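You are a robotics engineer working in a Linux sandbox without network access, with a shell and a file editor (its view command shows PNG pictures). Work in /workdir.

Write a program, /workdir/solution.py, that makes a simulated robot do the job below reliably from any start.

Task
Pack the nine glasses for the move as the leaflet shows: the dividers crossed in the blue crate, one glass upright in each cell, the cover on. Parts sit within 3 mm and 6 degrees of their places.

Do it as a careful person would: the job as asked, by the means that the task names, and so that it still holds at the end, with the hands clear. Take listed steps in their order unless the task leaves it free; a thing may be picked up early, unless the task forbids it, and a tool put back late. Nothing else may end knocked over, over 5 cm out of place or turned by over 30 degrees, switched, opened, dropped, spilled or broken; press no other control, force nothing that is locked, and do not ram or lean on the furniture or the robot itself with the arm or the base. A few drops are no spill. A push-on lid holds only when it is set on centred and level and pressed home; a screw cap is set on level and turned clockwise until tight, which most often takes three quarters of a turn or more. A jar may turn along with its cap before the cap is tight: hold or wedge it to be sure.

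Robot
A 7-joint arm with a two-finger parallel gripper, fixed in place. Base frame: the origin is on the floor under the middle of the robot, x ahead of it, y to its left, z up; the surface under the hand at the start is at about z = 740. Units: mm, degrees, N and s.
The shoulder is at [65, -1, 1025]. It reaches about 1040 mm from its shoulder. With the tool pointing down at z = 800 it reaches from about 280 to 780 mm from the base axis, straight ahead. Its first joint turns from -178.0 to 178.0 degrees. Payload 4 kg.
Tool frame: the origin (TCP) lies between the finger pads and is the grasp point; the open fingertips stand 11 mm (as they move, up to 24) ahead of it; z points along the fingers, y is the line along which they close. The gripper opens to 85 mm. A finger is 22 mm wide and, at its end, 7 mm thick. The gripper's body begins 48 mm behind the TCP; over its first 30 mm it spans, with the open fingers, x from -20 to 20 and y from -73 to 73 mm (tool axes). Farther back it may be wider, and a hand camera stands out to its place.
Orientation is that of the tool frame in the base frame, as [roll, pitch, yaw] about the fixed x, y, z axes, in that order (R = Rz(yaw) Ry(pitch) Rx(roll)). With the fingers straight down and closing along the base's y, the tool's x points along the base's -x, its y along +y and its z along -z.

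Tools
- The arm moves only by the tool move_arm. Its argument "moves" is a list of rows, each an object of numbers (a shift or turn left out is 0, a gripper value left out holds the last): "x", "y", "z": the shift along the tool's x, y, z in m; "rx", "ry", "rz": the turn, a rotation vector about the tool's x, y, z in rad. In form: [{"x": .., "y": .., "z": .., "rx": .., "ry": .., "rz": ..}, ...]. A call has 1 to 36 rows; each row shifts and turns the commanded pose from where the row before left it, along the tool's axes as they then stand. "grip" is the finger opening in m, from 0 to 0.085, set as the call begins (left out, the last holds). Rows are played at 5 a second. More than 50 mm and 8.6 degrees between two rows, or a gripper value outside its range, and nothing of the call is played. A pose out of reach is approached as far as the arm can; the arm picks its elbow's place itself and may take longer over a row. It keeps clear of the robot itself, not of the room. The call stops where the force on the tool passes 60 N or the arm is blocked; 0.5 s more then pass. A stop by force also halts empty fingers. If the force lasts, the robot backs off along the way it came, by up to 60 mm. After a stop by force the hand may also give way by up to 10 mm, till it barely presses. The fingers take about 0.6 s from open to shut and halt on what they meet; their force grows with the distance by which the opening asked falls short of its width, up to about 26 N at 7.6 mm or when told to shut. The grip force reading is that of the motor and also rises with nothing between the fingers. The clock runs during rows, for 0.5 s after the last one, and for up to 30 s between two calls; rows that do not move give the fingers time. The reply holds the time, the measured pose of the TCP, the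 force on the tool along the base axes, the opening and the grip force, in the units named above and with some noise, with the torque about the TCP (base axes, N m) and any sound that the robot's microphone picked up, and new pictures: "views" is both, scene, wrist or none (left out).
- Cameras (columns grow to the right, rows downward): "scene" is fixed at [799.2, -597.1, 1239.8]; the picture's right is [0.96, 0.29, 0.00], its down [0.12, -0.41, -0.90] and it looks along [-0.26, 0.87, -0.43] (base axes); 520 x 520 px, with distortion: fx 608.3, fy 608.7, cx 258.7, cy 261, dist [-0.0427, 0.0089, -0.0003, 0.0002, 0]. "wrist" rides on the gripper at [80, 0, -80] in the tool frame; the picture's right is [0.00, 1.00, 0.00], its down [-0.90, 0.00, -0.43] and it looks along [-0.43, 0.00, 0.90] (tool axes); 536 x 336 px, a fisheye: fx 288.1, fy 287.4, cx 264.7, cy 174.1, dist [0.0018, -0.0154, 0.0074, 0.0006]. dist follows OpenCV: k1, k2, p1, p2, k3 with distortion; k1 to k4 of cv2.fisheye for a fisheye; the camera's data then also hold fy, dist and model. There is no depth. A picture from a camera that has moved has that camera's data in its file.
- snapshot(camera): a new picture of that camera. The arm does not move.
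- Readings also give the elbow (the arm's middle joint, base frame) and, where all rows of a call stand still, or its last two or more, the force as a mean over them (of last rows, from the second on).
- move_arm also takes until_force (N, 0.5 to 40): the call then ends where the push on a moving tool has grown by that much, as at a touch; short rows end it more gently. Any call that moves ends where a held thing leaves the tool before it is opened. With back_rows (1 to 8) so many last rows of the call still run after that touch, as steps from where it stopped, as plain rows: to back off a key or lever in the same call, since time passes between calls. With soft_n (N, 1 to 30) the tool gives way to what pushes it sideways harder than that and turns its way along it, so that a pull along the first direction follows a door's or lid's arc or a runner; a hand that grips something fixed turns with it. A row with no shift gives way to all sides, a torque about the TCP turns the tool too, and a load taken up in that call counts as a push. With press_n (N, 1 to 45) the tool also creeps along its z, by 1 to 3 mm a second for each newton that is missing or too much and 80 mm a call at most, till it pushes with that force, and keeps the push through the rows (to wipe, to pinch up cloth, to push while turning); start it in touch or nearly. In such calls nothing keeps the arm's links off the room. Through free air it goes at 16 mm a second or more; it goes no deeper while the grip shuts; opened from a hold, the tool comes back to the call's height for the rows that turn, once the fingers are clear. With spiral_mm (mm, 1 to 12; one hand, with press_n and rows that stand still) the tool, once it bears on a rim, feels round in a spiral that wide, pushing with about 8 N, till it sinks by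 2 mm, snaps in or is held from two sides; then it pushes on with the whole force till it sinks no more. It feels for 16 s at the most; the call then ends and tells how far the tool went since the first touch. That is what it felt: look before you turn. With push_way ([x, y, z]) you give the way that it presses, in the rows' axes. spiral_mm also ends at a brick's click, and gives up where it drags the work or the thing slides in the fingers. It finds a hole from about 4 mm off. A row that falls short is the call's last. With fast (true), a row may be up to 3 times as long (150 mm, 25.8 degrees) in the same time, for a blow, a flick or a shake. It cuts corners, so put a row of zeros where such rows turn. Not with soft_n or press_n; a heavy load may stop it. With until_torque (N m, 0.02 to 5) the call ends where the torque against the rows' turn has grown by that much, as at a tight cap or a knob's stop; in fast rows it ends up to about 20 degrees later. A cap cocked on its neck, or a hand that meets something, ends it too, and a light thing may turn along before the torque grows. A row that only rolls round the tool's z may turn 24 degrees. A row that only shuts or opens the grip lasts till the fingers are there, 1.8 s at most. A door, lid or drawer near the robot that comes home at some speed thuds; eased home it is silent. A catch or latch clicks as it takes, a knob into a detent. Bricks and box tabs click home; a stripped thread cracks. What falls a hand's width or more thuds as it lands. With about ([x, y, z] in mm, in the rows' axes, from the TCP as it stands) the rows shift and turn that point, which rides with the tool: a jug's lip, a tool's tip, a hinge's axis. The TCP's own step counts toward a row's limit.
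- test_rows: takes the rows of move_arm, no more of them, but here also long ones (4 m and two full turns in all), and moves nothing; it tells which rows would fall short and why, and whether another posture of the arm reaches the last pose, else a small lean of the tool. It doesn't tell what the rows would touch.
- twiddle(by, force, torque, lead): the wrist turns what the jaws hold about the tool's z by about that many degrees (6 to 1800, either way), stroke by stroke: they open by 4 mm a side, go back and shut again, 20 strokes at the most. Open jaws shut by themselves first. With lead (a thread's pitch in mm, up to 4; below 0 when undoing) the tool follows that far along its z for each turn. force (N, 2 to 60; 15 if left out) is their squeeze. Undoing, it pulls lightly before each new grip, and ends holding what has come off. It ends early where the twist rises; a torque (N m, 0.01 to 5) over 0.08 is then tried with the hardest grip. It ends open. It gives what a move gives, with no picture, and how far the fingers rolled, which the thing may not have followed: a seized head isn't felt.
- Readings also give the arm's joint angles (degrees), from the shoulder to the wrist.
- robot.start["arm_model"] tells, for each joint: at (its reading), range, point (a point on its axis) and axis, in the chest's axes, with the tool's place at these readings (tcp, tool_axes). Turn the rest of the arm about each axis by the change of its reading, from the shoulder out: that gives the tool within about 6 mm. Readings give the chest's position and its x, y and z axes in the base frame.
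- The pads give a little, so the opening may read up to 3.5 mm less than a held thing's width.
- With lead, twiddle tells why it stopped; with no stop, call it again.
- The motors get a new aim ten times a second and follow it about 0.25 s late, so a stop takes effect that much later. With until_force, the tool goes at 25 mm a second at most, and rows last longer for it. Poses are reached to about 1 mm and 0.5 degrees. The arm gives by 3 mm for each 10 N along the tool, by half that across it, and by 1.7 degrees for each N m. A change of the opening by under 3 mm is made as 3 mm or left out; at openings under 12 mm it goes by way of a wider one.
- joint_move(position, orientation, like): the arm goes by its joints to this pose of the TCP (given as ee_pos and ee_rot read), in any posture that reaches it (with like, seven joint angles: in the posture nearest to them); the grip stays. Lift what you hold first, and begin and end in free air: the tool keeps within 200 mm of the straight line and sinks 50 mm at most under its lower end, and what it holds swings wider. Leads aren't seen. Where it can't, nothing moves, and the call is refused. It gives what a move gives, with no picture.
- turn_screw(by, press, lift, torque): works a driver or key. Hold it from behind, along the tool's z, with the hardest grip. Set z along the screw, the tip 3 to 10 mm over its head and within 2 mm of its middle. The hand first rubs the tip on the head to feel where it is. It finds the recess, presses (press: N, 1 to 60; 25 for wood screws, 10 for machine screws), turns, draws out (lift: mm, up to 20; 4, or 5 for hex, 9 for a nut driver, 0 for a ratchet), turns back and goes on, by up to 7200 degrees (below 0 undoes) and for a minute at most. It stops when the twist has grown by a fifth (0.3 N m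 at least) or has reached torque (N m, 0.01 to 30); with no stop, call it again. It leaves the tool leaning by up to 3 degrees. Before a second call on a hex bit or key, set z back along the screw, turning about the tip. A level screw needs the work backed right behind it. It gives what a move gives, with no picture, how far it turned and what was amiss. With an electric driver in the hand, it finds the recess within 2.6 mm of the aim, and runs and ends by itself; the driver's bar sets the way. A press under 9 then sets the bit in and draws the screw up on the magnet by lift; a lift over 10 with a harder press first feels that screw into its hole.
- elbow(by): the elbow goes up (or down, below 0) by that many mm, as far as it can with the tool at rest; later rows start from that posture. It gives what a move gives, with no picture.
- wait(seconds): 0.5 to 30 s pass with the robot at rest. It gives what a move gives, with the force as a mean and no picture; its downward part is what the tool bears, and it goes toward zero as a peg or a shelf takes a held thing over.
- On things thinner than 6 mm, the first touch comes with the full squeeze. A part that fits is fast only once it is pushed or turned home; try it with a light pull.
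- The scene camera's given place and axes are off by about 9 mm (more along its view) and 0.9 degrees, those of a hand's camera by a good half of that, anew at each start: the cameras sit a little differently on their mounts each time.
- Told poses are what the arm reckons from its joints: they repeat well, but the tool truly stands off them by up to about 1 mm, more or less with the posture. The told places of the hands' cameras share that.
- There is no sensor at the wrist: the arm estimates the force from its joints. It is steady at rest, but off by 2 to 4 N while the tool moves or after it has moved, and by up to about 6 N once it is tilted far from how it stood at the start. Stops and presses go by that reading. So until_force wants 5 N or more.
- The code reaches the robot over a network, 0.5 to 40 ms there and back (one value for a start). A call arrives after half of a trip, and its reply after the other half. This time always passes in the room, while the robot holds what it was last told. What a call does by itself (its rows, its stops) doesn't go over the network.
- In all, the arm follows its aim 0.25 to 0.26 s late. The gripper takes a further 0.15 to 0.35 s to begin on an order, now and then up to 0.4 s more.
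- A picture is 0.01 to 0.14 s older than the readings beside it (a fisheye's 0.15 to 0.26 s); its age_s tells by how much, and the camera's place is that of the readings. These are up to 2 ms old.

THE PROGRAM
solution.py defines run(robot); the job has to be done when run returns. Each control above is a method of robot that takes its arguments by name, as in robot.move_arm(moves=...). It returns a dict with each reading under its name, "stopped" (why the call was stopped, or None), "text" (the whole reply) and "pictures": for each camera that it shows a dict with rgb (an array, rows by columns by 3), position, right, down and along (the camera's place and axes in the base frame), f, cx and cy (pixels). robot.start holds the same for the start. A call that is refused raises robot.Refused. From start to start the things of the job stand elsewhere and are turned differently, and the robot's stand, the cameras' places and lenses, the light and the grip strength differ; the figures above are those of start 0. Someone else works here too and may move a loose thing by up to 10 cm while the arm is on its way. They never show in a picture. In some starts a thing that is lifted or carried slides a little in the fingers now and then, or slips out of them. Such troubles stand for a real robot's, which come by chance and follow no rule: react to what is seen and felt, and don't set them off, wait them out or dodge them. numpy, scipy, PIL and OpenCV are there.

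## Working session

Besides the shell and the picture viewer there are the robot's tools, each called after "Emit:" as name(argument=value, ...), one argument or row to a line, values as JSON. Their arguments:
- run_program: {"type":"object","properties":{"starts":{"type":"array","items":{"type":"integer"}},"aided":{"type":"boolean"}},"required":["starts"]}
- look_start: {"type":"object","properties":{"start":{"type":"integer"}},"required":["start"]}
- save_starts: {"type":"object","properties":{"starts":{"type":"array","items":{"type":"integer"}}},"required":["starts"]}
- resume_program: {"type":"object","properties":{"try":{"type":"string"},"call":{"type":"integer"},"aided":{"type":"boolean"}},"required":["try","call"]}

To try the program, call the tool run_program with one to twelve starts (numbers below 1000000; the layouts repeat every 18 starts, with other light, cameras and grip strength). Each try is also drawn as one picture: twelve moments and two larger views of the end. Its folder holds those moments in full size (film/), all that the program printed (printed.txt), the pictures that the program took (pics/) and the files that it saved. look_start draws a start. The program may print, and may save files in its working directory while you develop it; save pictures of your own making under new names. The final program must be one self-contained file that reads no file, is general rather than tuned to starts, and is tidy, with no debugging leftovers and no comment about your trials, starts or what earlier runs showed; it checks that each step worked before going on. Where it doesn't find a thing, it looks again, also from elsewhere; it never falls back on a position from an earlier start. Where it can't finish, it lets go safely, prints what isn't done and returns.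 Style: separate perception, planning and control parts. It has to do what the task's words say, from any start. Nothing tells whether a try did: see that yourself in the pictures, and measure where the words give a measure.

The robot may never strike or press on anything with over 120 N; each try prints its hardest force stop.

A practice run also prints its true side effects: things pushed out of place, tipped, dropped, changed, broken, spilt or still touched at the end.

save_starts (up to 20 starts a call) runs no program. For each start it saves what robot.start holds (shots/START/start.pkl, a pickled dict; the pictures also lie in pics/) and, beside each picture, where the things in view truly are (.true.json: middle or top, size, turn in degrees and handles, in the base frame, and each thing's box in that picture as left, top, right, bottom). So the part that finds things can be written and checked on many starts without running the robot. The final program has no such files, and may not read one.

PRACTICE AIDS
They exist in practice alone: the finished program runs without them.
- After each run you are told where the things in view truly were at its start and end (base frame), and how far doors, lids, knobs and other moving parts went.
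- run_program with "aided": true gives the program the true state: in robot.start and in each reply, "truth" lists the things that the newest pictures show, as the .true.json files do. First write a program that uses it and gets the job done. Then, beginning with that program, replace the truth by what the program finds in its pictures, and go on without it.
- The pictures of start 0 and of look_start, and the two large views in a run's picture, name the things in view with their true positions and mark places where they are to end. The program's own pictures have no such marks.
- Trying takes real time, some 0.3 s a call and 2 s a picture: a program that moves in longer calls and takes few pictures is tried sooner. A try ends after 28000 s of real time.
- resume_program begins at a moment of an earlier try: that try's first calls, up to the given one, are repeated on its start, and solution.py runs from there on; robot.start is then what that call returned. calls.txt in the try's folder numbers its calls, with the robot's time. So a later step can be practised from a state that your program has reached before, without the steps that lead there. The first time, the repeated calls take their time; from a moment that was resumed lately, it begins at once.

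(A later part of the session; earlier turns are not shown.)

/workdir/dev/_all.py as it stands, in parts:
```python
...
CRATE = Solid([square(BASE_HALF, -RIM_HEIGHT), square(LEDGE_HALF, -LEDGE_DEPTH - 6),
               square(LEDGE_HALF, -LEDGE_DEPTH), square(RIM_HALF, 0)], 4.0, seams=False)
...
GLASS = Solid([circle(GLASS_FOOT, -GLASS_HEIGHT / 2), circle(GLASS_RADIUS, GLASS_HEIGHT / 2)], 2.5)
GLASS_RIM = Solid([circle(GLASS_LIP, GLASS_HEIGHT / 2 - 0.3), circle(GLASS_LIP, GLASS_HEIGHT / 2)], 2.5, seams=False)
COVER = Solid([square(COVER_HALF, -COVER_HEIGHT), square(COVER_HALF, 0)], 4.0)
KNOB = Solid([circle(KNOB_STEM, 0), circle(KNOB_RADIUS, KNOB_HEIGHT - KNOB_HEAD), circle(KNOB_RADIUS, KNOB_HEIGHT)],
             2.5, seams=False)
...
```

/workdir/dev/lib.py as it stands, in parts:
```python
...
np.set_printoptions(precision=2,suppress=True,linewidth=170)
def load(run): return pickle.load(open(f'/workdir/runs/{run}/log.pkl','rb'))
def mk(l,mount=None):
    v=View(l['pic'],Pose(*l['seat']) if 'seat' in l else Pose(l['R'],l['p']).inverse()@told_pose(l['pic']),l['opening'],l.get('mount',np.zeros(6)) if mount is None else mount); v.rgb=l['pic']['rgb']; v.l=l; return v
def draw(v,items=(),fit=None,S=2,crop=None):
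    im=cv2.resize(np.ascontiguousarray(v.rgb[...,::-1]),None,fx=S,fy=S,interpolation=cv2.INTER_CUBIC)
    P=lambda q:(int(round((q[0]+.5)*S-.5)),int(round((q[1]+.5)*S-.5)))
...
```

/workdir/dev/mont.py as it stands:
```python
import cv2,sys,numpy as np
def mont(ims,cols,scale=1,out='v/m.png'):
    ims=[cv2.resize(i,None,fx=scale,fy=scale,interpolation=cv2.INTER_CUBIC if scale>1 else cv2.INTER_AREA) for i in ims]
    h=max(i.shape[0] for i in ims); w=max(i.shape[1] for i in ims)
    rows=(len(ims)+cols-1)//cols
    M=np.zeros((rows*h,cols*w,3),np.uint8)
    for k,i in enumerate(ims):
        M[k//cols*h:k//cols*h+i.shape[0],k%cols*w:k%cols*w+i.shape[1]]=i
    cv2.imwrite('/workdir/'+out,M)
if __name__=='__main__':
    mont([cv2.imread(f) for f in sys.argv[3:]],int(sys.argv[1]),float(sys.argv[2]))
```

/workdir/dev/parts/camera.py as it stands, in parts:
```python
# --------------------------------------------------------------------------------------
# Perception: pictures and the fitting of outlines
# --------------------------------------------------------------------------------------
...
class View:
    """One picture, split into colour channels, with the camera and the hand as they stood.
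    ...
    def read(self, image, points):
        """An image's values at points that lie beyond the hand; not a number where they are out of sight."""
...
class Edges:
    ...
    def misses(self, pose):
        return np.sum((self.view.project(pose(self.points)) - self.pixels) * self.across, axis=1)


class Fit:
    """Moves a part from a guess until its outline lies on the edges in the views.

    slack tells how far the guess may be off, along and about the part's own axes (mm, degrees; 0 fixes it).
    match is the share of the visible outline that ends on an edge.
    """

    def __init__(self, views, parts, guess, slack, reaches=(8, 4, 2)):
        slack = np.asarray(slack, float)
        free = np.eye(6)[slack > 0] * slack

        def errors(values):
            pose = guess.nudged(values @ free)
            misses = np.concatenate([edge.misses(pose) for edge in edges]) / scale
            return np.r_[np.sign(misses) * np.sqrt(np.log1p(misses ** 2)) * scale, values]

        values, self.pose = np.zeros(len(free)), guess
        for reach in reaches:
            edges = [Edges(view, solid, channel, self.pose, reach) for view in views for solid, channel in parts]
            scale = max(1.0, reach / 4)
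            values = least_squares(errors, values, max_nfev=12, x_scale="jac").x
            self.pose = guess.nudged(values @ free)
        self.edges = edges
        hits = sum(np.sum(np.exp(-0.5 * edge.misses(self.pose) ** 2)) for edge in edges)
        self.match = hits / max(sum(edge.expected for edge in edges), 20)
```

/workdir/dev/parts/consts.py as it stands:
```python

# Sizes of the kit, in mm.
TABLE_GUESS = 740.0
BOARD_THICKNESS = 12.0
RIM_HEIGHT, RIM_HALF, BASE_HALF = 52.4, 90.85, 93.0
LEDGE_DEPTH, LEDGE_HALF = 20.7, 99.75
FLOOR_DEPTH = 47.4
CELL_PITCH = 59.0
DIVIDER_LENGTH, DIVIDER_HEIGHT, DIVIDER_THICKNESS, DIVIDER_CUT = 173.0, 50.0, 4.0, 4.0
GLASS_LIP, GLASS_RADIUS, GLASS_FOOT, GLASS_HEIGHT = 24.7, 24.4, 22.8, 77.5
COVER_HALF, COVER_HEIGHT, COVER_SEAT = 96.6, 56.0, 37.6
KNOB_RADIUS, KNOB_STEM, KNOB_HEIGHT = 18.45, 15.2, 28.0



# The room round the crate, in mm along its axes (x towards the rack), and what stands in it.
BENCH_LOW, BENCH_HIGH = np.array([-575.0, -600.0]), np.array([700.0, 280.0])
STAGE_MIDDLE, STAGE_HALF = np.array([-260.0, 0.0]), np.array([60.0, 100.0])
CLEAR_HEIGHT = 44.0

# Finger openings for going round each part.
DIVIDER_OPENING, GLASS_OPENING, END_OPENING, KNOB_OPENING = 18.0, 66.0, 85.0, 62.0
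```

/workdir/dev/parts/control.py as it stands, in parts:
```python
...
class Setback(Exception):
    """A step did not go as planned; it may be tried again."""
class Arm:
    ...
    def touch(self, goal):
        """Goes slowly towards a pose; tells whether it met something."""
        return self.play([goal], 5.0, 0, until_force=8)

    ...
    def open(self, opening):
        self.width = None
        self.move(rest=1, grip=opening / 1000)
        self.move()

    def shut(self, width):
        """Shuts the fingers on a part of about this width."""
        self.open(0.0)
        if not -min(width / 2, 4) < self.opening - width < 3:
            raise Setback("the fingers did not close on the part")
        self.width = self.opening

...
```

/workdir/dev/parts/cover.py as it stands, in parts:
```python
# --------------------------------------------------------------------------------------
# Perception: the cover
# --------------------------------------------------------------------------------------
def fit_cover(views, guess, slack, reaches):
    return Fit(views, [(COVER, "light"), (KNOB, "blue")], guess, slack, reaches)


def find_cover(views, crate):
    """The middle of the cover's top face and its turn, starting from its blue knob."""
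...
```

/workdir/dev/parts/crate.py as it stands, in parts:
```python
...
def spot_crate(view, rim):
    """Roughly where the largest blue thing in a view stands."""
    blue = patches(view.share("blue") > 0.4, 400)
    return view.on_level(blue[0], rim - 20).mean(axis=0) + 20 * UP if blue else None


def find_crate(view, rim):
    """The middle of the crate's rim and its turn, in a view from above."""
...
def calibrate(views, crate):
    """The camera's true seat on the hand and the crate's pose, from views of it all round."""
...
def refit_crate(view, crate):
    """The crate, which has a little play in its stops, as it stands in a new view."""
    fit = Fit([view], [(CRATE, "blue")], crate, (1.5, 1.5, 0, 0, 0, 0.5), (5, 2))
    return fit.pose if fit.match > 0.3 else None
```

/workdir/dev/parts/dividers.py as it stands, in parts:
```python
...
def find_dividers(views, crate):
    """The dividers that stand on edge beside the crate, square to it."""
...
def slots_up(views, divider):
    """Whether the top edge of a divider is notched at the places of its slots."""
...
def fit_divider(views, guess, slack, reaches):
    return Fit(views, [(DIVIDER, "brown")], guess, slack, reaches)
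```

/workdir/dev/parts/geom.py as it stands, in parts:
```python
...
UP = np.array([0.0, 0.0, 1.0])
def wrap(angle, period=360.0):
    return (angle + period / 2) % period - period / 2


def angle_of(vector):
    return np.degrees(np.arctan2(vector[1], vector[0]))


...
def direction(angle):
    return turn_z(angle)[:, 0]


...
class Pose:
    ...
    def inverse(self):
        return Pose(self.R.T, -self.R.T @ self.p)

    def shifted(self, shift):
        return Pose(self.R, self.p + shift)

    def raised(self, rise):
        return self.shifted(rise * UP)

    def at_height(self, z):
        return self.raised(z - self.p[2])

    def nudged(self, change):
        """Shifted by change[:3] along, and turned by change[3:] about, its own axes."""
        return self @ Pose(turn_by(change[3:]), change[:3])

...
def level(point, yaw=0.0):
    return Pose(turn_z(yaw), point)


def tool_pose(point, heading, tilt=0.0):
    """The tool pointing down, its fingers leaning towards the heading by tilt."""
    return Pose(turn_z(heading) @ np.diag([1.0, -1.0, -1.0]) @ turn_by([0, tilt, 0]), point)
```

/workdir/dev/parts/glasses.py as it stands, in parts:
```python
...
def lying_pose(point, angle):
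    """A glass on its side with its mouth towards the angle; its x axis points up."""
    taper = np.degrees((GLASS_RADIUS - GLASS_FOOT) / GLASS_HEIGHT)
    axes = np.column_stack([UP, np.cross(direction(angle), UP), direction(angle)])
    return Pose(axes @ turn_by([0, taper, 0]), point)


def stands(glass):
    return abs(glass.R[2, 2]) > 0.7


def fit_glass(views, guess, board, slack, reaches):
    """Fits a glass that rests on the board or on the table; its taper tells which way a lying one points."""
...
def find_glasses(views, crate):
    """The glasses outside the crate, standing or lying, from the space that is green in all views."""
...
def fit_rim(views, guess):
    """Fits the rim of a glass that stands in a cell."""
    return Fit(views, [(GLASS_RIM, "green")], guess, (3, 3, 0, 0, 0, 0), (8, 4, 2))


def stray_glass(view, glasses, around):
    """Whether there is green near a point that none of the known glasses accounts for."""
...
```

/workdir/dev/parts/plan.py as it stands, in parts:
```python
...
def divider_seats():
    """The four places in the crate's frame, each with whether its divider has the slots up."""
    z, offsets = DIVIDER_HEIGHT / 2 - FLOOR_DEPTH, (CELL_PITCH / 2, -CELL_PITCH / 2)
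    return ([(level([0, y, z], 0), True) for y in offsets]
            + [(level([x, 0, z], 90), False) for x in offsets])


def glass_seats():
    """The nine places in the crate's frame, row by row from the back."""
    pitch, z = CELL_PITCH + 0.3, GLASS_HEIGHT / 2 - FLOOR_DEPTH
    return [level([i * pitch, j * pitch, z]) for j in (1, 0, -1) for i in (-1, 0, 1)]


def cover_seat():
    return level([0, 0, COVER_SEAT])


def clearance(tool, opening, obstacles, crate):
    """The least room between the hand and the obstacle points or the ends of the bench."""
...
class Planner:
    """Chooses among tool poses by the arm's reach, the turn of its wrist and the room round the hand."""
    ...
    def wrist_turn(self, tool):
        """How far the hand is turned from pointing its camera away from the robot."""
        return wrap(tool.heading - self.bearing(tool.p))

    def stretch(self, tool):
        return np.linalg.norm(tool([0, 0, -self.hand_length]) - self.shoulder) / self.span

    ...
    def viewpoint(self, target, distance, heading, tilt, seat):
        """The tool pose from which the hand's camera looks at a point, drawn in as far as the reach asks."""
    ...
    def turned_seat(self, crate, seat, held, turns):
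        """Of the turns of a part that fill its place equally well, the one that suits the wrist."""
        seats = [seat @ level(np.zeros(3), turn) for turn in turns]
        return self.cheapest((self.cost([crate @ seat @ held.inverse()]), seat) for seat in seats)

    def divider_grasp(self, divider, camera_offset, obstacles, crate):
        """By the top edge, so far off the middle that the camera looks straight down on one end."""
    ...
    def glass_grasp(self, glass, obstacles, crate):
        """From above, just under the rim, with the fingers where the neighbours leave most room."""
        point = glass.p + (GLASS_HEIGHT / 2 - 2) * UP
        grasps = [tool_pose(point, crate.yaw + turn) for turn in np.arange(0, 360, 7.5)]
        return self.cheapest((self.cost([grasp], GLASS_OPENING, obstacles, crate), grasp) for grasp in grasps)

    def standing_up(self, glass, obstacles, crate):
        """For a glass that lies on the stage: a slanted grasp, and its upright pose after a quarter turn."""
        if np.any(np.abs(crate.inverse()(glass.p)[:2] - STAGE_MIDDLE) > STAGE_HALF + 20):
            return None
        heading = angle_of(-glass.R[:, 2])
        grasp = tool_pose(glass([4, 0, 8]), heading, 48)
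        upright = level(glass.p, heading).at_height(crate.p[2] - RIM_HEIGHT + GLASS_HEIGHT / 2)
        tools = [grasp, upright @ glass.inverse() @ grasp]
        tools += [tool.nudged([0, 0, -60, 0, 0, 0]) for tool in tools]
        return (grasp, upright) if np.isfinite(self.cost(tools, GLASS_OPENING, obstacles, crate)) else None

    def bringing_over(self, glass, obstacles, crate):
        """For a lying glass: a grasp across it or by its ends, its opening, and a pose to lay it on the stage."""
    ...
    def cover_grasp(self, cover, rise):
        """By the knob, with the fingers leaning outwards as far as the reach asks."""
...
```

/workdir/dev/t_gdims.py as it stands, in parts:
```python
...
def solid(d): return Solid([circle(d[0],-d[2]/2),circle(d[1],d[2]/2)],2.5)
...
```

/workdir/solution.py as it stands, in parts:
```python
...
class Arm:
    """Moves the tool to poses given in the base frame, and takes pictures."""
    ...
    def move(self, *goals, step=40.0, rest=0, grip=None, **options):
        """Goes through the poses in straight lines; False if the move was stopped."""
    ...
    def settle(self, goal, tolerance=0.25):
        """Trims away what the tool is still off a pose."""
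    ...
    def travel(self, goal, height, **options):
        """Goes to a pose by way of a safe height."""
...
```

```bash
cd /workdir/dev; python - <<'E'
s=open('parts/geom.py').read()
s=s.replace('''    def nudged(self, change):''','''    def backed(self, distance):
        """For a tool pose: drawn back along the fingers."""
        return self.shifted(-distance * self.R[:, 2])

    def nudged(self, change):''')
open('parts/geom.py','w').write(s)
s=open('parts/plan.py').read()
s=s.replace("tool.nudged([0, 0, -60, 0, 0, 0])","tool.backed(60)").replace("tool([0, 0, -self.hand_length])","tool.backed(self.hand_length).p")
open('parts/plan.py','w').write(s)
s=open('parts/camera.py').read()
a=s.index("        self.edges = edges\n")
s=s[:a]+'''        self.edges = edges
        hits = np.reshape([np.sum(np.exp(-0.5 * edge.misses(self.pose) ** 2)) for edge in edges], (len(views), -1))
        expected = np.reshape([edge.expected for edge in edges], hits.shape)
        self.match = np.min(hits.sum(axis=0) / np.maximum(expected.sum(axis=0), 20))
'''
s=s.replace("match is the share of the visible outline that ends on an edge.","match is the share of the visible outline that ends on an edge, for the piece that fits worst.")
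open('parts/camera.py','w').write(s)
s=open('parts/consts.py').read()
s=s.replace("\n\n\n\n","\n\n")
s+='''
# Views of the crate for calibration (turn, distance, tilt, offset to the side), and spots to look down on.
CALIBRATION_VIEWS = [(120, 200, 25, 0), (60, 200, 0, 0), (0, 260, 25, 90), (0, 260, 25, -90), (-60, 200, 0, 0),
                     (-120, 200, 25, 0)]
RACK_SPOTS = [(130, 0), (250, 0)]
BENCH_SPOTS = [(260, -90), (200, 90), (0, -90), (-200, 90), (-260, -90), (-420, 90), (-460, -80)]
'''
open('parts/consts.py','w').write(s)
E
cat > parts/job.py <<'E'
# --------------------------------------------------------------------------------------
# Control: the job
# --------------------------------------------------------------------------------------

class GiveUp(Exception):
    """A step failed again and again."""


def need(condition, trouble):
    if not condition:
        raise Setback(trouble)


def fitted(fit, least, trouble):
    need(fit.match > least, trouble)
    return fit.pose


class Job:
    """Packs the crate step by step, and keeps what is known of the things on the bench."""

    def __init__(self, robot):
        self.planner = Planner(robot.start)
        self.arm = Arm(robot, self.planner)
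        self.crate = self.cover = self.origin = None
        self.dividers, self.glasses, self.packed = [], [], []
        self.steps = [("finding the crate", self.locate_crate)]
        self.steps += [(f"divider {k + 1}", partial(self.set_divider, *seat)) for k, seat in enumerate(divider_seats())]
        self.steps += [(f"glass {k + 1}", partial(self.pack_glass, seat)) for k, seat in enumerate(glass_seats())]
        self.steps += [("the cover", self.put_cover)]

    def work(self):
        while self.steps:
            name, step = self.steps[0]
            for attempt in range(8):
                try:
                    step(again=attempt > 0)
                    break
                except Setback as setback:
                    print(f"{name}: {setback}")
                    self.let_go()
            else:
                raise GiveUp(name)
            self.steps.pop(0)

    @property
    def rim(self):
        return TABLE_GUESS + BOARD_THICKNESS + RIM_HEIGHT if self.crate is None else self.crate.p[2]

    @property
    def board(self):
        return self.rim - RIM_HEIGHT

    def obstacles(self, but=None):
        """Points on the things that the hand has to keep off."""
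        things = [(CRATE, self.crate)] + [(GLASS, glass) for glass in self.glasses + self.packed if glass is not but]
        if self.cover is not None:
            things += [(COVER, self.cover), (KNOB, self.cover)]
        return np.concatenate([pose(solid.points[::3 if solid is GLASS else 1]) for solid, pose in things])

    # Looking round

    def go(self, goal, opening):
        """Takes the empty hand to a pose, over everything on the bench."""
        self.arm.travel(goal, self.rim + CLEAR_HEIGHT + 35, opening)
        return self.arm.view()

    def look(self, target, distance, heading, tilt=25):
        return self.go(self.planner.viewpoint(target, distance, heading, tilt, self.arm.seat), END_OPENING)

    def look_down(self, spots, distance=300):
        return [self.look(self.crate([x, y, 0]), distance, self.crate.yaw + 90) for x, y in spots]

    def search_crate(self):
        """Looks for the crate where the fixed camera shows blue, and else all over the bench."""
        spots = [spot_crate(self.arm.view("scene"), self.rim)]
        spots += [(self.planner.shoulder + 520 * direction(angle)) * [1, 1, 0] + self.rim * UP for angle in (0, 45, 90, -45)]
        for spot in spots:
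            for _ in range(2):
                if spot is not None:
                    view = self.look(spot, 330, self.planner.bearing(spot))
                    crate = find_crate(view, self.rim)
                    if crate is not None:
                        return crate, view
                    spot = spot_crate(view, self.rim)
        raise Setback("the crate is not in sight")

    def locate_crate(self, again=False):
        """Finds the crate and the side of its rack, calibrates the hand's camera and surveys the bench."""
        crate, overview = self.search_crate()
        bearing = self.planner.bearing(crate.p)
        views = [overview] + [self.look(crate.p + aside * direction(bearing + 90), distance, bearing + turn, tilt)
                              for turn, distance, tilt, aside in CALIBRATION_VIEWS]
        right = bearing - 90 + wrap(crate.yaw - bearing, 90)
        for turn in (0, 180, 90, -90):
            self.crate = level(crate.p, right + turn)
            rack = self.look_down(RACK_SPOTS)
            self.arm.mount, self.crate, matches = calibrate(views + rack, self.crate)
            need(np.median(matches) > 0.7, "the views of the crate do not agree")
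            self.note_dividers(rack + [overview])
            if len(self.dividers) >= 4:
                self.note_bench(rack + [overview] + self.look_down(BENCH_SPOTS))
                return
        raise Setback("the dividers are not in sight")

    def note_dividers(self, views):
        self.dividers = [(divider, slots_up(views, divider)) for divider in find_dividers(views, self.crate)]

    def note_bench(self, views):
        self.glasses = find_glasses(views, self.crate)
        self.cover = find_cover(views, self.crate)

    def check_crate(self):
        """A view of the crate from above, in which it is found anew."""
        view, = self.look_down([(0, -20)], 260)
        crate = refit_crate(view, self.crate) or find_crate(view, self.rim) or self.search_crate()[0]
        self.crate = level(crate.p, self.crate.yaw + wrap(crate.yaw - self.crate.yaw, 90)).at_height(self.rim)
        return view

    # Taking and putting down

    def take(self, grasp, opening, width, rise):
        """Goes round a part with the open fingers and shuts them."""
        self.origin = grasp, opening, rise
        self.arm.settle(grasp.backed(min(np.linalg.norm(grasp.p - self.arm.pose.p), 50)), 0.6)
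        need(not self.arm.touch(grasp), "the fingers met something on their way to the part")
        self.arm.shut(width)

    def align(self, seat, held, hover, measure, in_crate=True):
        """Steers the held part over its seat; gives the tool pose at which it will sit there."""
        for _ in range(3):
            view = self.arm.view()
            if in_crate:
                crate = refit_crate(view, self.crate)
                need(crate is not None, "the crate is not where it was")
                self.crate = crate
            part = fitted(measure([view], view.tool @ held), 0.3, "the part does not sit in the fingers as it did")
            held = view.tool.inverse() @ part
            goal = self.crate @ seat @ part.inverse() @ self.arm.pose
            error = self.arm.pose.inverse() @ goal.raised(hover)
            self.arm.settle(goal.raised(hover))
            if np.linalg.norm(error.p) < 3 and error.angle < 2:
                break
        return goal

    def lower(self, goal, tolerance):
        """Lowers the held part until it rests, which has to be at the goal's height, and lets go."""
        for _ in range(2):
            self.arm.touch(goal.raised(-6))
            if self.arm.pose.p[2] - goal.p[2] < tolerance:
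                self.arm.open(self.origin[1])
                return
            self.arm.move(self.arm.pose.raised(4))
        raise Setback("the part does not go all the way down")

    def let_go(self):
        """Puts back what the hand holds, or else sets it down where it is, and draws the hand back."""
        arm = self.arm
        if arm.width is not None:
            grasp, _, rise = self.origin
            with suppress(Setback):
                arm.travel(grasp.raised(min(rise, 60)), grasp.p[2] + rise)
            with suppress(Setback):
                arm.touch(arm.pose.at_height(grasp.p[2] - 4))
        with suppress(Setback):
            if self.origin is not None and arm.opening < self.origin[1] - 3:
                arm.open(self.origin[1])
            if arm.pose.p[2] < self.rim + CLEAR_HEIGHT + 30:
                arm.move(arm.pose.backed(50), step=20.0)

    # The dividers

    def divider_seated(self, view, seat):
        fit = fit_divider([view], self.crate @ seat, (1, 1, 4, 0, 0, 1), (6, 3, 2))
        return fit.match > 0.5 and np.linalg.norm(fit.pose.p - self.crate(seat.p)) < 3

    def set_divider(self, seat, up, again):
        if again:
            if self.divider_seated(self.check_crate(), seat):
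                return
            self.note_dividers(self.look_down(RACK_SPOTS + [(190, -60)]))
        choices = [divider for divider, slots in self.dividers if slots == up]
        need(choices, "no such divider is in sight")
        divider = min(choices, key=lambda pose: np.linalg.norm(pose.p - self.crate.p))
        self.dividers = [item for item in self.dividers if item[0] is not divider]
        grasp = self.planner.divider_grasp(divider, self.arm.seat.nudged(self.arm.mount).p[0], self.obstacles(), self.crate)
        need(grasp is not None, "there is no room to take the divider")

        view = self.go(grasp.backed(90), DIVIDER_OPENING)
        seen = fitted(fit_divider([view], divider, (4, 3, 0, 0, 0, 2), (8, 4, 2)), 0.6, "the divider has moved")
        need(slots_up([view], seen) == up, "the divider's slots point the wrong way")
        rise = CLEAR_HEIGHT + RIM_HEIGHT
        self.take(seen @ divider.inverse() @ grasp, DIVIDER_OPENING, DIVIDER_THICKNESS, rise)
        measure = partial(fit_divider, slack=(3, 1.5, 0, 0, 0, 1), reaches=(12, 5, 2))
        view = self.arm.view()
        held = view.tool.inverse() @ fitted(measure([view], seen), 0.5, "the divider is not between the fingers")

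        seat = self.planner.turned_seat(self.crate, seat, held, (0, 180))
        need(seat is not None, "the divider's place is out of reach")
        hover = DIVIDER_HEIGHT + 8
        self.arm.travel((self.crate @ seat @ held.inverse()).raised(hover), self.arm.pose.p[2] + rise)
        self.lower(self.align(seat, held, hover, measure), 7)
        self.arm.move(self.arm.pose.backed(90), rest=3)
        need(self.divider_seated(self.arm.view(), seat), "the divider does not sit in its place")

    # The glasses

    def replace_glass(self, old, *new):
        self.glasses = [glass for glass in self.glasses if glass is not old] + list(new)

    def close_in(self, glass, grasp, opening, back):
        """Goes to just before a grasp and finds the glass there; gives None if it lies the other way round."""
        view = self.go(grasp.backed(back), opening)
        seen = fitted(fit_glass([view], glass, self.board, 6, (12, 5, 2)), 0.55, "the glass has moved")
        self.replace_glass(glass, seen)
        need(not stray_glass(view, self.glasses + self.packed, seen.p), "another glass has come near")
        return seen if seen.R[:, 2] @ glass.R[:, 2] > 0 else None

    def pack_glass(self, seat, again):
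        if again:
            view = self.check_crate()
            self.note_bench([view] + self.look_down(BENCH_SPOTS))
            if fit_rim([view], self.crate @ seat).match > 0.6:
                return self.centre_glass(view, seat)
        for _ in range(6):
            if self.advance_glass(seat):
                return
        raise Setback("the glass does not come to stand")

    def advance_glass(self, seat):
        """Packs a standing glass, or else brings a lying one a step on; tells whether the cell is filled."""
        for glass in sorted(self.glasses, key=lambda pose: (not stands(pose), np.linalg.norm(pose.p - self.crate.p))):
            situation = glass, self.obstacles(but=glass), self.crate
            if stands(glass):
                if grasp := self.planner.glass_grasp(*situation):
                    self.insert_glass(glass, grasp, seat)
                    return True
            elif plan := self.planner.standing_up(*situation):
                return self.stand_up(glass, *plan)
            elif plan := self.planner.bringing_over(*situation):
                return self.bring_over(glass, *plan)
        raise Setback("no glass that can be taken is in sight")

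    def hold_glass(self, guess, slack):
        view = self.arm.view()
        fit = Fit([view], [(GLASS, "green"), (GLASS_RIM, "green")], guess, slack, (10, 4, 2))
        return view.tool.inverse() @ fitted(fit, 0.3, "the glass is not between the fingers")

    def insert_glass(self, glass, grasp, seat):
        seen = self.close_in(glass, grasp, GLASS_OPENING, 50)
        rise = self.rim + CLEAR_HEIGHT + GLASS_HEIGHT / 2 - seen.p[2]
        self.take(grasp.shifted(seen.p - glass.p), GLASS_OPENING, 2 * GLASS_RADIUS, rise)
        held = self.hold_glass(level(seen.p, grasp.heading), (3, 3, 0, 0, 0, 0))
        self.replace_glass(seen)

        turned = self.planner.turned_seat(self.crate, seat, held, (45, 135, 225, 315))
        need(turned is not None, "the cell is out of reach")
        hover = CLEAR_HEIGHT + FLOOR_DEPTH
        self.arm.travel((self.crate @ turned @ held.inverse()).raised(hover), self.arm.pose.p[2] + rise)
        self.lower(self.align(turned, held, hover, fit_held_glass), 4)
        self.arm.move(self.arm.pose.backed(75), rest=3)
        self.centre_glass(self.arm.view(), seat)

    def centre_glass(self, view, seat):
        """Checks a glass in its cell, and sets it nearer to the middle if it is off."""
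        for _ in range(3):
            self.crate = refit_crate(view, self.crate) or self.crate
            glass = fitted(fit_rim([view], self.crate @ seat), 0.5, "the glass does not stand in its cell")
            shift = (self.crate(seat.p) - glass.p) * [1, 1, 0]
            if np.linalg.norm(shift) < 2.3:
                break
            bearing = self.planner.bearing(glass.p)
            heading = bearing + wrap(self.crate.yaw + 45 - bearing, 90)
            grasp = tool_pose(glass.p + (GLASS_HEIGHT / 2 - 2) * UP, heading)
            self.go(grasp.backed(50), GLASS_OPENING)
            self.take(grasp, GLASS_OPENING, 2 * GLASS_RADIUS, 10)
            self.arm.move(grasp.raised(8), step=10.0)
            self.arm.settle(grasp.shifted(shift).raised(8))
            self.lower(grasp.shifted(shift), 4)
            view = self.go(self.arm.pose.backed(75), GLASS_OPENING)
        self.packed.append(glass)

    def bring_over(self, glass, grasp, opening, place):
        """Lays a lying glass on the free stage beside the crate, with its mouth towards the crate."""
        seen = self.close_in(glass, grasp, opening, 70)
        if seen is not None:
            rise = self.rim + CLEAR_HEIGHT + GLASS_RADIUS - seen.p[2]
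            width = GLASS_HEIGHT if opening == END_OPENING else GLASS_RADIUS + GLASS_FOOT
            self.take(seen @ glass.inverse() @ grasp, opening, width, rise)
            goal = place @ glass.inverse() @ grasp
            self.arm.travel(goal.raised(20), self.arm.pose.p[2] + rise)
            self.lower(goal, 8)
            self.arm.move(self.arm.pose.backed(50), step=20.0)
            self.replace_glass(seen, place)

    def stand_up(self, glass, grasp, upright):
        """Takes a lying glass aslant, turns it by a quarter turn and stands it where it lay."""
        seen = self.close_in(glass, grasp, GLASS_OPENING, 60)
        if seen is not None:
            self.take(seen @ glass.inverse() @ grasp, GLASS_OPENING, GLASS_RADIUS + GLASS_FOOT, 45)
            held = self.hold_glass(seen, (0, 3, 3, 2, 0, 0))
            goal = upright @ held.inverse()
            self.arm.travel(goal.raised(15), self.arm.pose.p[2] + 45)
            self.lower(self.align(self.crate.inverse() @ upright, held, 15, fit_held_glass, in_crate=False), 5)
            self.arm.move(self.arm.pose.backed(60), step=20.0)
            self.replace_glass(seen, upright)

    # The cover

    def cover_seated(self):
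        views = self.look_down([(0, -20)], 300)
        fit = fit_cover(views, self.crate @ cover_seat(), (3, 3, 3, 2, 2, 3), (8, 4, 2))
        error = (self.crate @ cover_seat()).inverse() @ fit.pose
        return fit.match > 0.5 and np.linalg.norm(error.p) < 3 and error.angle < 3

    def put_cover(self, again):
        if again or self.cover is None:
            if again and self.cover_seated():
                return
            near = (300, -60) if self.cover is None else self.crate.inverse()(self.cover.p)[:2]
            self.cover = (find_cover(self.look_down([np.add(near, shift) for shift in ((-70, 0), (70, 0))]), self.crate)
                          or find_cover(self.look_down(BENCH_SPOTS + RACK_SPOTS), self.crate))
            need(self.cover is not None, "the cover is not in sight")
        else:
            view = self.check_crate()
            need(all(fit_rim([view], self.crate @ seat).match > 0.4 for seat in glass_seats()), "a cell looks empty")
        rise = max(self.rim + CLEAR_HEIGHT + COVER_HEIGHT - self.cover.p[2], 30)
        grasp = self.planner.cover_grasp(self.cover, rise)
        need(grasp is not None, "the cover is out of reach")

        view = self.go(grasp.backed(45), KNOB_OPENING)
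        seen = fitted(fit_cover([view], self.cover, (6, 6, 2, 1, 1, 5), (12, 5, 2)), 0.5, "the cover has moved")
        self.take(seen @ self.cover.inverse() @ grasp, KNOB_OPENING, 2 * KNOB_RADIUS, rise)
        measure = partial(fit_held_cover, slack=(3, 3, 3, 3, 3, 3))
        view = self.arm.view()
        held = view.tool.inverse() @ fitted(measure([view], seen), 0.5, "the cover is not between the fingers")

        seat = self.planner.turned_seat(self.crate, cover_seat(), held, (0, 90, 180, 270))
        need(seat is not None, "the cover's place is out of reach")
        hover = CLEAR_HEIGHT + COVER_HEIGHT - COVER_SEAT
        self.arm.travel((self.crate @ seat @ held.inverse()).raised(hover), self.arm.pose.p[2] + rise)
        self.lower(self.align(seat, held, hover, measure, in_crate=False), 4)
        self.cover = self.crate @ seat
        self.arm.move(self.arm.pose.backed(60), step=20.0)
        need(self.cover_seated(), "the cover does not sit on the crate")


def run(robot):
    job = Job(robot)
    try:
        job.work()
        print("The crate is packed.")
    except (GiveUp, robot.Refused):
        with suppress(robot.Refused):
            job.let_go()
        print("Not done:", ", ".join(name for name, _ in job.steps))
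E
cat > parts/head.py <<'E'
"""Packs nine glasses into a crate: two pairs of crossed dividers, one glass to each cell, then the cover."""

from contextlib import suppress
from functools import partial

import cv2
import numpy as np
from scipy import ndimage
from scipy.optimize import least_squares
from scipy.spatial.transform import Rotation
E
cat >> parts/glasses.py <<'E'


def fit_held_glass(views, guess):
    """Fits a glass that may have slid between the pads, which close along its y axis."""
    return Fit(views, [(GLASS, "green"), (GLASS_RIM, "green")], guess, (3, 0, 3, 0, 4, 0), (12, 5, 2))
E
cat >> parts/cover.py <<'E'


def fit_held_cover(views, guess, slack):
    return Fit(views, [(COVER, "light")], guess, slack, (14, 6, 2))
E
cat > debug.py <<'E'


# ---- development wrapper (never part of the final program) ----
import pickle, sys, traceback, builtins
np.set_printoptions(precision=1, suppress=True, linewidth=200)
OUT, LOG, STATE = [], [], {}
def print(*a):
    OUT.append(' '.join(map(str, a))); builtins.print(*a)
def note(*a):
    OUT.append('    ' + ' '.join(map(str, a)))
def stack():
    f, names = sys._getframe(2), []
    while f:
        if isinstance(f.f_locals.get('self'), Job) and f.f_code.co_name[0] != '<': names.append(f.f_code.co_name)
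        f = f.f_back
    return '/'.join(names[::-1][1:])
class Spy:
    def __init__(self, robot): self.r, self.start, self.Refused, self.seen = robot, robot.start, robot.Refused, {}
    def __getattr__(self, name):
        def call(**k):
            rep = getattr(self.r, name)(**k); arm = STATE['job'].arm; STATE['n'] = STATE.get('n', 0) + 1
            STATE['truth'] = rep.get('truth', [])
            if name == 'snapshot':
                pic = dict(rep['pictures'][k['camera']]); job = STATE['job']
                pic['rgb'] = cv2.imencode('.png', pic['rgb'])[1]
                LOG.append(dict(tag=stack(), pic=pic, truth=rep.get('truth'), R=arm.pose.R, p=arm.pose.p, opening=arm.opening, seat=(arm.seat.R, arm.seat.p), mount=arm.mount,
                                crate=None if job.crate is None else (job.crate.R, job.crate.p), call=STATE['n']))
                note(f"#{len(LOG) - 1} call {STATE['n']} {stack()}")
            else:
                if rep['stopped'] or 'until_force' in k or rep.get('sound') or 'sound' in rep['text']:
                    note(f"call {STATE['n']} t={rep['time_s']} {stack()} p={rep['ee_pos']} F={rep['wrist_force']} op={rep['opening']} stop={str(rep['stopped'])[:60]} {rep.get('sound', '')}")
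                elif 'short' in rep['text'] or 'reach' in rep['text']: note(f"call {STATE['n']} {stack()}", rep['text'][:200])
                STATE['j7'] = max(STATE.get('j7', 0), abs(rep['joint angles'][6])) if STATE['n'] > 3 else 0; STATE['t'] = rep['time_s']
            return rep
        return call
_fitted = fitted
def fitted(fit, least, trouble):
    near = min(STATE['truth'], key=lambda t: np.linalg.norm(t['centre'] - fit.pose.p), default=None)
    e = STATE['job'].crate.inverse() @ fit.pose
    note(f"  fit {fit.match:.2f} [{trouble[:22]}] in crate {e.p} up {np.degrees(e.R[2, :2])}", '' if near is None else f"- truth {fit.pose.p - near['centre']} tilt {near['tilt']}")
    return _fitted(fit, least, trouble)
_run = run
def run(robot):
    init = Job.__init__
    def spy_init(self, r): STATE['job'] = self; init(self, r)
    Job.__init__ = spy_init
    nb = Job.note_bench
    def spy_bench(self, views):
        nb(self, views); c = self.crate.inverse()
        note('crate', self.crate.p, round(self.crate.yaw, 2), 'mount', self.arm.mount, 'cover', None if self.cover is None else c(self.cover.p), 'dividers', [(int(c(d.p)[0]), u) for d, u in self.dividers])
        note('glasses', len(self.glasses), [(*c(g.p)[:2].round().astype(int).tolist(), 'up' if stands(g) else int(angle_of(g.R[:, 2]))) for g in self.glasses])
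    Job.note_bench = spy_bench
    try: _run(Spy(robot))
    except Exception: print(traceback.format_exc())
    finally:
        print('time', STATE.get('t'), 'j7', STATE.get('j7'), 'pics', len(LOG))
        pickle.dump(LOG, open('log.pkl', 'wb')); open('out.txt', 'w').write('\n'.join(OUT))
E
cat > build.py <<'E'
import sys
ORDER='head consts geom shapes camera crate dividers glasses cover plan control job'.split()
parts=[open(f'/workdir/dev/parts/{p}.py').read().strip('\n')+'\n' for p in ORDER]
src=parts[0]+'\n'+'\n\n'.join(parts[1:])
if 'final' not in sys.argv:
    src+=open('/workdir/dev/debug.py').read()
    for extra in sys.argv[1:]: src+='\n'+open(extra).read()
open('/workdir/solution.py','w').write(src); compile(src,'solution.py','exec'); print(len(src.splitlines()),'lines')
E
python - <<'E'
s=open('/workdir/dev/lib.py').read()
s=s.replace("def load(run): return pickle.load(open(f'/workdir/runs/{run}/log.pkl','rb'))","""def load(run):
    L=pickle.load(open(f'/workdir/runs/{run}/log.pkl','rb'))
    for l in L:
        if l['pic']['rgb'].ndim<3: l['pic']['rgb']=cv2.imdecode(l['pic']['rgb'],1)
    return L""")
open('/workdir/dev/lib.py','w').write(s)
E
python --version; python build.py; df -h /workdir | tail -1
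cat > t_plan.py <<'E'
from lib import *
import json,time
for k in range(18):
    s=pickle.load(open(f'/workdir/shots/{k}/start.pkl','rb')); P=Planner(s); T={}
    for f in glob.glob(f'/workdir/shots/{k}/pics/*.true.json'):
        j=json.load(open(f)); j=j if isinstance(j,list) else j.get('things',j)
        for t in j: T[(t['name'],tuple(t['centre']))]=t
    T=list(T.values()); ds=sorted([t['centre'] for t in T if 'divider' in t['name']]); C=level(np.array(ds[0])-143*direction(-45),-45).at_height(804.4)
    class R: start=s
    J=Job(R); J.crate=C; cv=[t for t in T if 'cover' in t['name']][0]; J.cover=level(cv['centre'],cv['yaw']).raised(14)
    J.glasses=[level(t['centre']) if t['tilt']<45 else lying_pose(t['centre'],132) for t in T if 'juice' in t['name']]
    sc=spot_crate(View(s['pictures']['scene'],J.arm.seat,85,np.zeros(6)),804.4)
    g=P.cover_grasp(J.cover,96); seat=P.turned_seat(C,cover_seat(),g.inverse()@J.cover,(0,90,180,270))
    out=[f'{k} C {C.p[:2].round()} spot {np.linalg.norm(sc-C.p):.0f} n {len(J.glasses)} covertilt {np.degrees(np.arccos(-g.R[2,2])):.0f} {seat is not None} div',
         [P.divider_grasp(level(d,45),80,J.obstacles(),C).p[2] for d in ds][-1]]
    seats=glass_seats(); rooms=[]; t0=time.time()
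    while J.glasses:
        for gl in sorted(J.glasses,key=lambda p:(not stands(p),np.linalg.norm(p.p-C.p))):
            sit=gl,J.obstacles(but=gl),C
            if stands(gl):
                g=P.glass_grasp(*sit)
                if g: rooms.append((int(clearance(g,66,*sit[1:])))); J.replace_glass(gl); J.packed.append(C@seats.pop(0)); break
            elif pl:=P.standing_up(*sit): rooms.append('S'); J.replace_glass(gl,pl[1]); break
            elif pl:=P.bringing_over(*sit):
                rooms.append(f'B{pl[1]:.0f} turn {P.wrist_turn(pl[0]):.0f} to {C.inverse()(pl[2].p)[:2].round()} {angle_of(pl[2].R[:,2]):.0f}'); J.replace_glass(gl,pl[2]); break
        else: rooms.append('STUCK'); break
    print(*out,rooms,round(time.time()-t0,1))
E
python t_plan.py
```

```text
Python 3.13.15
1260 lines
/dev/vda        252G  1.9G   80G   3% /
0 C [509. 276.] spot 24 n 9 covertilt 20 True div 794.0 [28, 20, 57, 15, 31, 33, 25, 61, 94] 1.3Traceback (most recent call last):
  File "/workdir/dev/t_plan.py", line 15, in <module>
    [P.divider_grasp(level(d,45),80,J.obstacles(),C).p[2] for d in ds][-1]]
     ^^^^^^^^^^^^^^^^^^^^^^^^^^^^^^^^^^^^^^^^^^^^^^^^^
AttributeError: 'NoneType' object has no attribute 'p'
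```

```bash
cd /workdir/dev; cat > t_reach.py <<'E'
from lib import *
import json,time
for k in range(18):
    s=pickle.load(open(f'/workdir/shots/{k}/start.pkl','rb')); P=Planner(s); T={}
    for f in glob.glob(f'/workdir/shots/{k}/pics/*.true.json'):
        j=json.load(open(f)); j=j if isinstance(j,list) else j.get('things',j)
        for t in j: T[(t['name'],tuple(t['centre']))]=t
    T=list(T.values()); ds=sorted([t['centre'] for t in T if 'divider' in t['name']]); C=level(np.array(ds[0])-143*direction(-45),-45).at_height(804.4)
    st=lambda p,z: P.stretch(tool_pose([p[0],p[1],z],0))
    gs=[t['centre'] for t in T if 'juice' in t['name']]
    print(k,C.p[:2].round(),'cells %.2f-%.2f'%(min(st(C(g.p),833) for g in glass_seats()),max(st(C(g.p),924) for g in glass_seats())),'div',np.array([st(d,891) for d in ds]),'glasses %.2f-%.2f'%(min(st(g,828) for g in gs),max(st(g,924) for g in gs)),[tuple(C.inverse()(g)[:2].round().astype(int).tolist()) for g in gs if C.inverse()(g)[0]>-140 or C.inverse()(g)[0]<-400])
E
python t_reach.py
```

```text
0 [509. 276.] cells 0.64-0.86 div [0.82 0.84 0.86 0.88] glasses 0.50-0.87 [(-10, -139)]
1 [615. 240.] cells 0.74-0.97 div [0.94 0.97 0.99 1.02] glasses 0.62-0.99 [(-471, -155)]
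2 [509. 205.] cells 0.59-0.83 div [0.8  0.82 0.85 0.87] glasses 0.49-0.92 [(-469, 108), (-467, 54), (-476, -71)]
3 [545. 170.] cells 0.61-0.86 div [0.84 0.86 0.89 0.92] glasses 0.50-0.77 [(68, -147)]
4 [438. 276.] cells 0.57-0.78 div [0.73 0.75 0.77 0.79] glasses 0.44-0.98 [(-466, 103), (-76, -156)]
5 [403. 311.] cells 0.57-0.77 div [0.71 0.72 0.74 0.76] glasses 0.43-0.87 [(-98, -168), (-7, -165)]
6 [509. 276.] cells 0.64-0.86 div [0.82 0.84 0.86 0.88] glasses 0.60-0.92 [(-474, 25)]
7 [474. 311.] cells 0.64-0.85 div [0.79 0.81 0.83 0.85] glasses 0.53-0.99 [(25, -149), (-476, -42)]
8 [509. 205.] cells 0.59-0.83 div [0.8  0.82 0.85 0.87] glasses 0.48-0.89 [(64, -167)]
9 [545. 170.] cells 0.61-0.86 div [0.84 0.86 0.89 0.92] glasses 0.47-0.90 [(-481, -109), (-102, -158), (-49, 139)]
10 [509. 205.] cells 0.59-0.83 div [0.8  0.82 0.85 0.87] glasses 0.45-0.79 []
11 [580. 276.] cells 0.72-0.95 div [0.91 0.93 0.95 0.98] glasses 0.63-0.91 [(-472, -116), (76, -166), (-421, 18)]
12 [545. 170.] cells 0.61-0.86 div [0.84 0.86 0.89 0.92] glasses 0.48-0.77 [(75, -144), (-130, -143), (-481, -68)]
13 [509. 346.] cells 0.70-0.91 div [0.85 0.87 0.89 0.91] glasses 0.60-1.01 [(37, -147)]
14 [615. 240.] cells 0.74-0.97 div [0.94 0.97 0.99 1.02] glasses 0.63-0.90 [(77, -153), (-26, -153), (-467, -130)]
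15 [474. 240.] cells 0.58-0.80 div [0.76 0.78 0.81 0.83] glasses 0.47-0.81 [(85, -160)]
16 [474. 240.] cells 0.58-0.80 div [0.76 0.78 0.81 0.83] glasses 0.44-0.78 [(83, -168)]
17 [403. 311.] cells 0.57-0.77 div [0.71 0.72 0.74 0.76] glasses 0.45-0.91 [(29, -156)]
```

```bash
cd /workdir; ls dev dev/parts; wc -l dev/parts/*
```

```text
dev:
_all.py
aided1.py
base0.py
build.py
cal.pkl
cal1.py
cal2.py
cam0.py
chan.py
debug.py
lib.py
mont.py
parts
t_cal.py
t_cov.py
t_dend.py
t_dend2.py
t_dfind.py
t_dims.py
t_div.py
t_gclose.py
t_gdims.py
t_gfind.py
t_green.py
t_plan.py
t_reach.py
t_seat.py
x004.npy

dev/parts:
camera.py
consts.py
control.py
cover.py
crate.py
dividers.py
geom.py
glasses.py
head.py
job.py
plan.py
shapes.py
  183 dev/parts/camera.py
   26 dev/parts/consts.py
  104 dev/parts/control.py
   32 dev/parts/cover.py
   58 dev/parts/crate.py
   34 dev/parts/dividers.py
   85 dev/parts/geom.py
   75 dev/parts/glasses.py
   10 dev/parts/head.py
  356 dev/parts/job.py
  141 dev/parts/plan.py
   79 dev/parts/shapes.py
 1183 total
```

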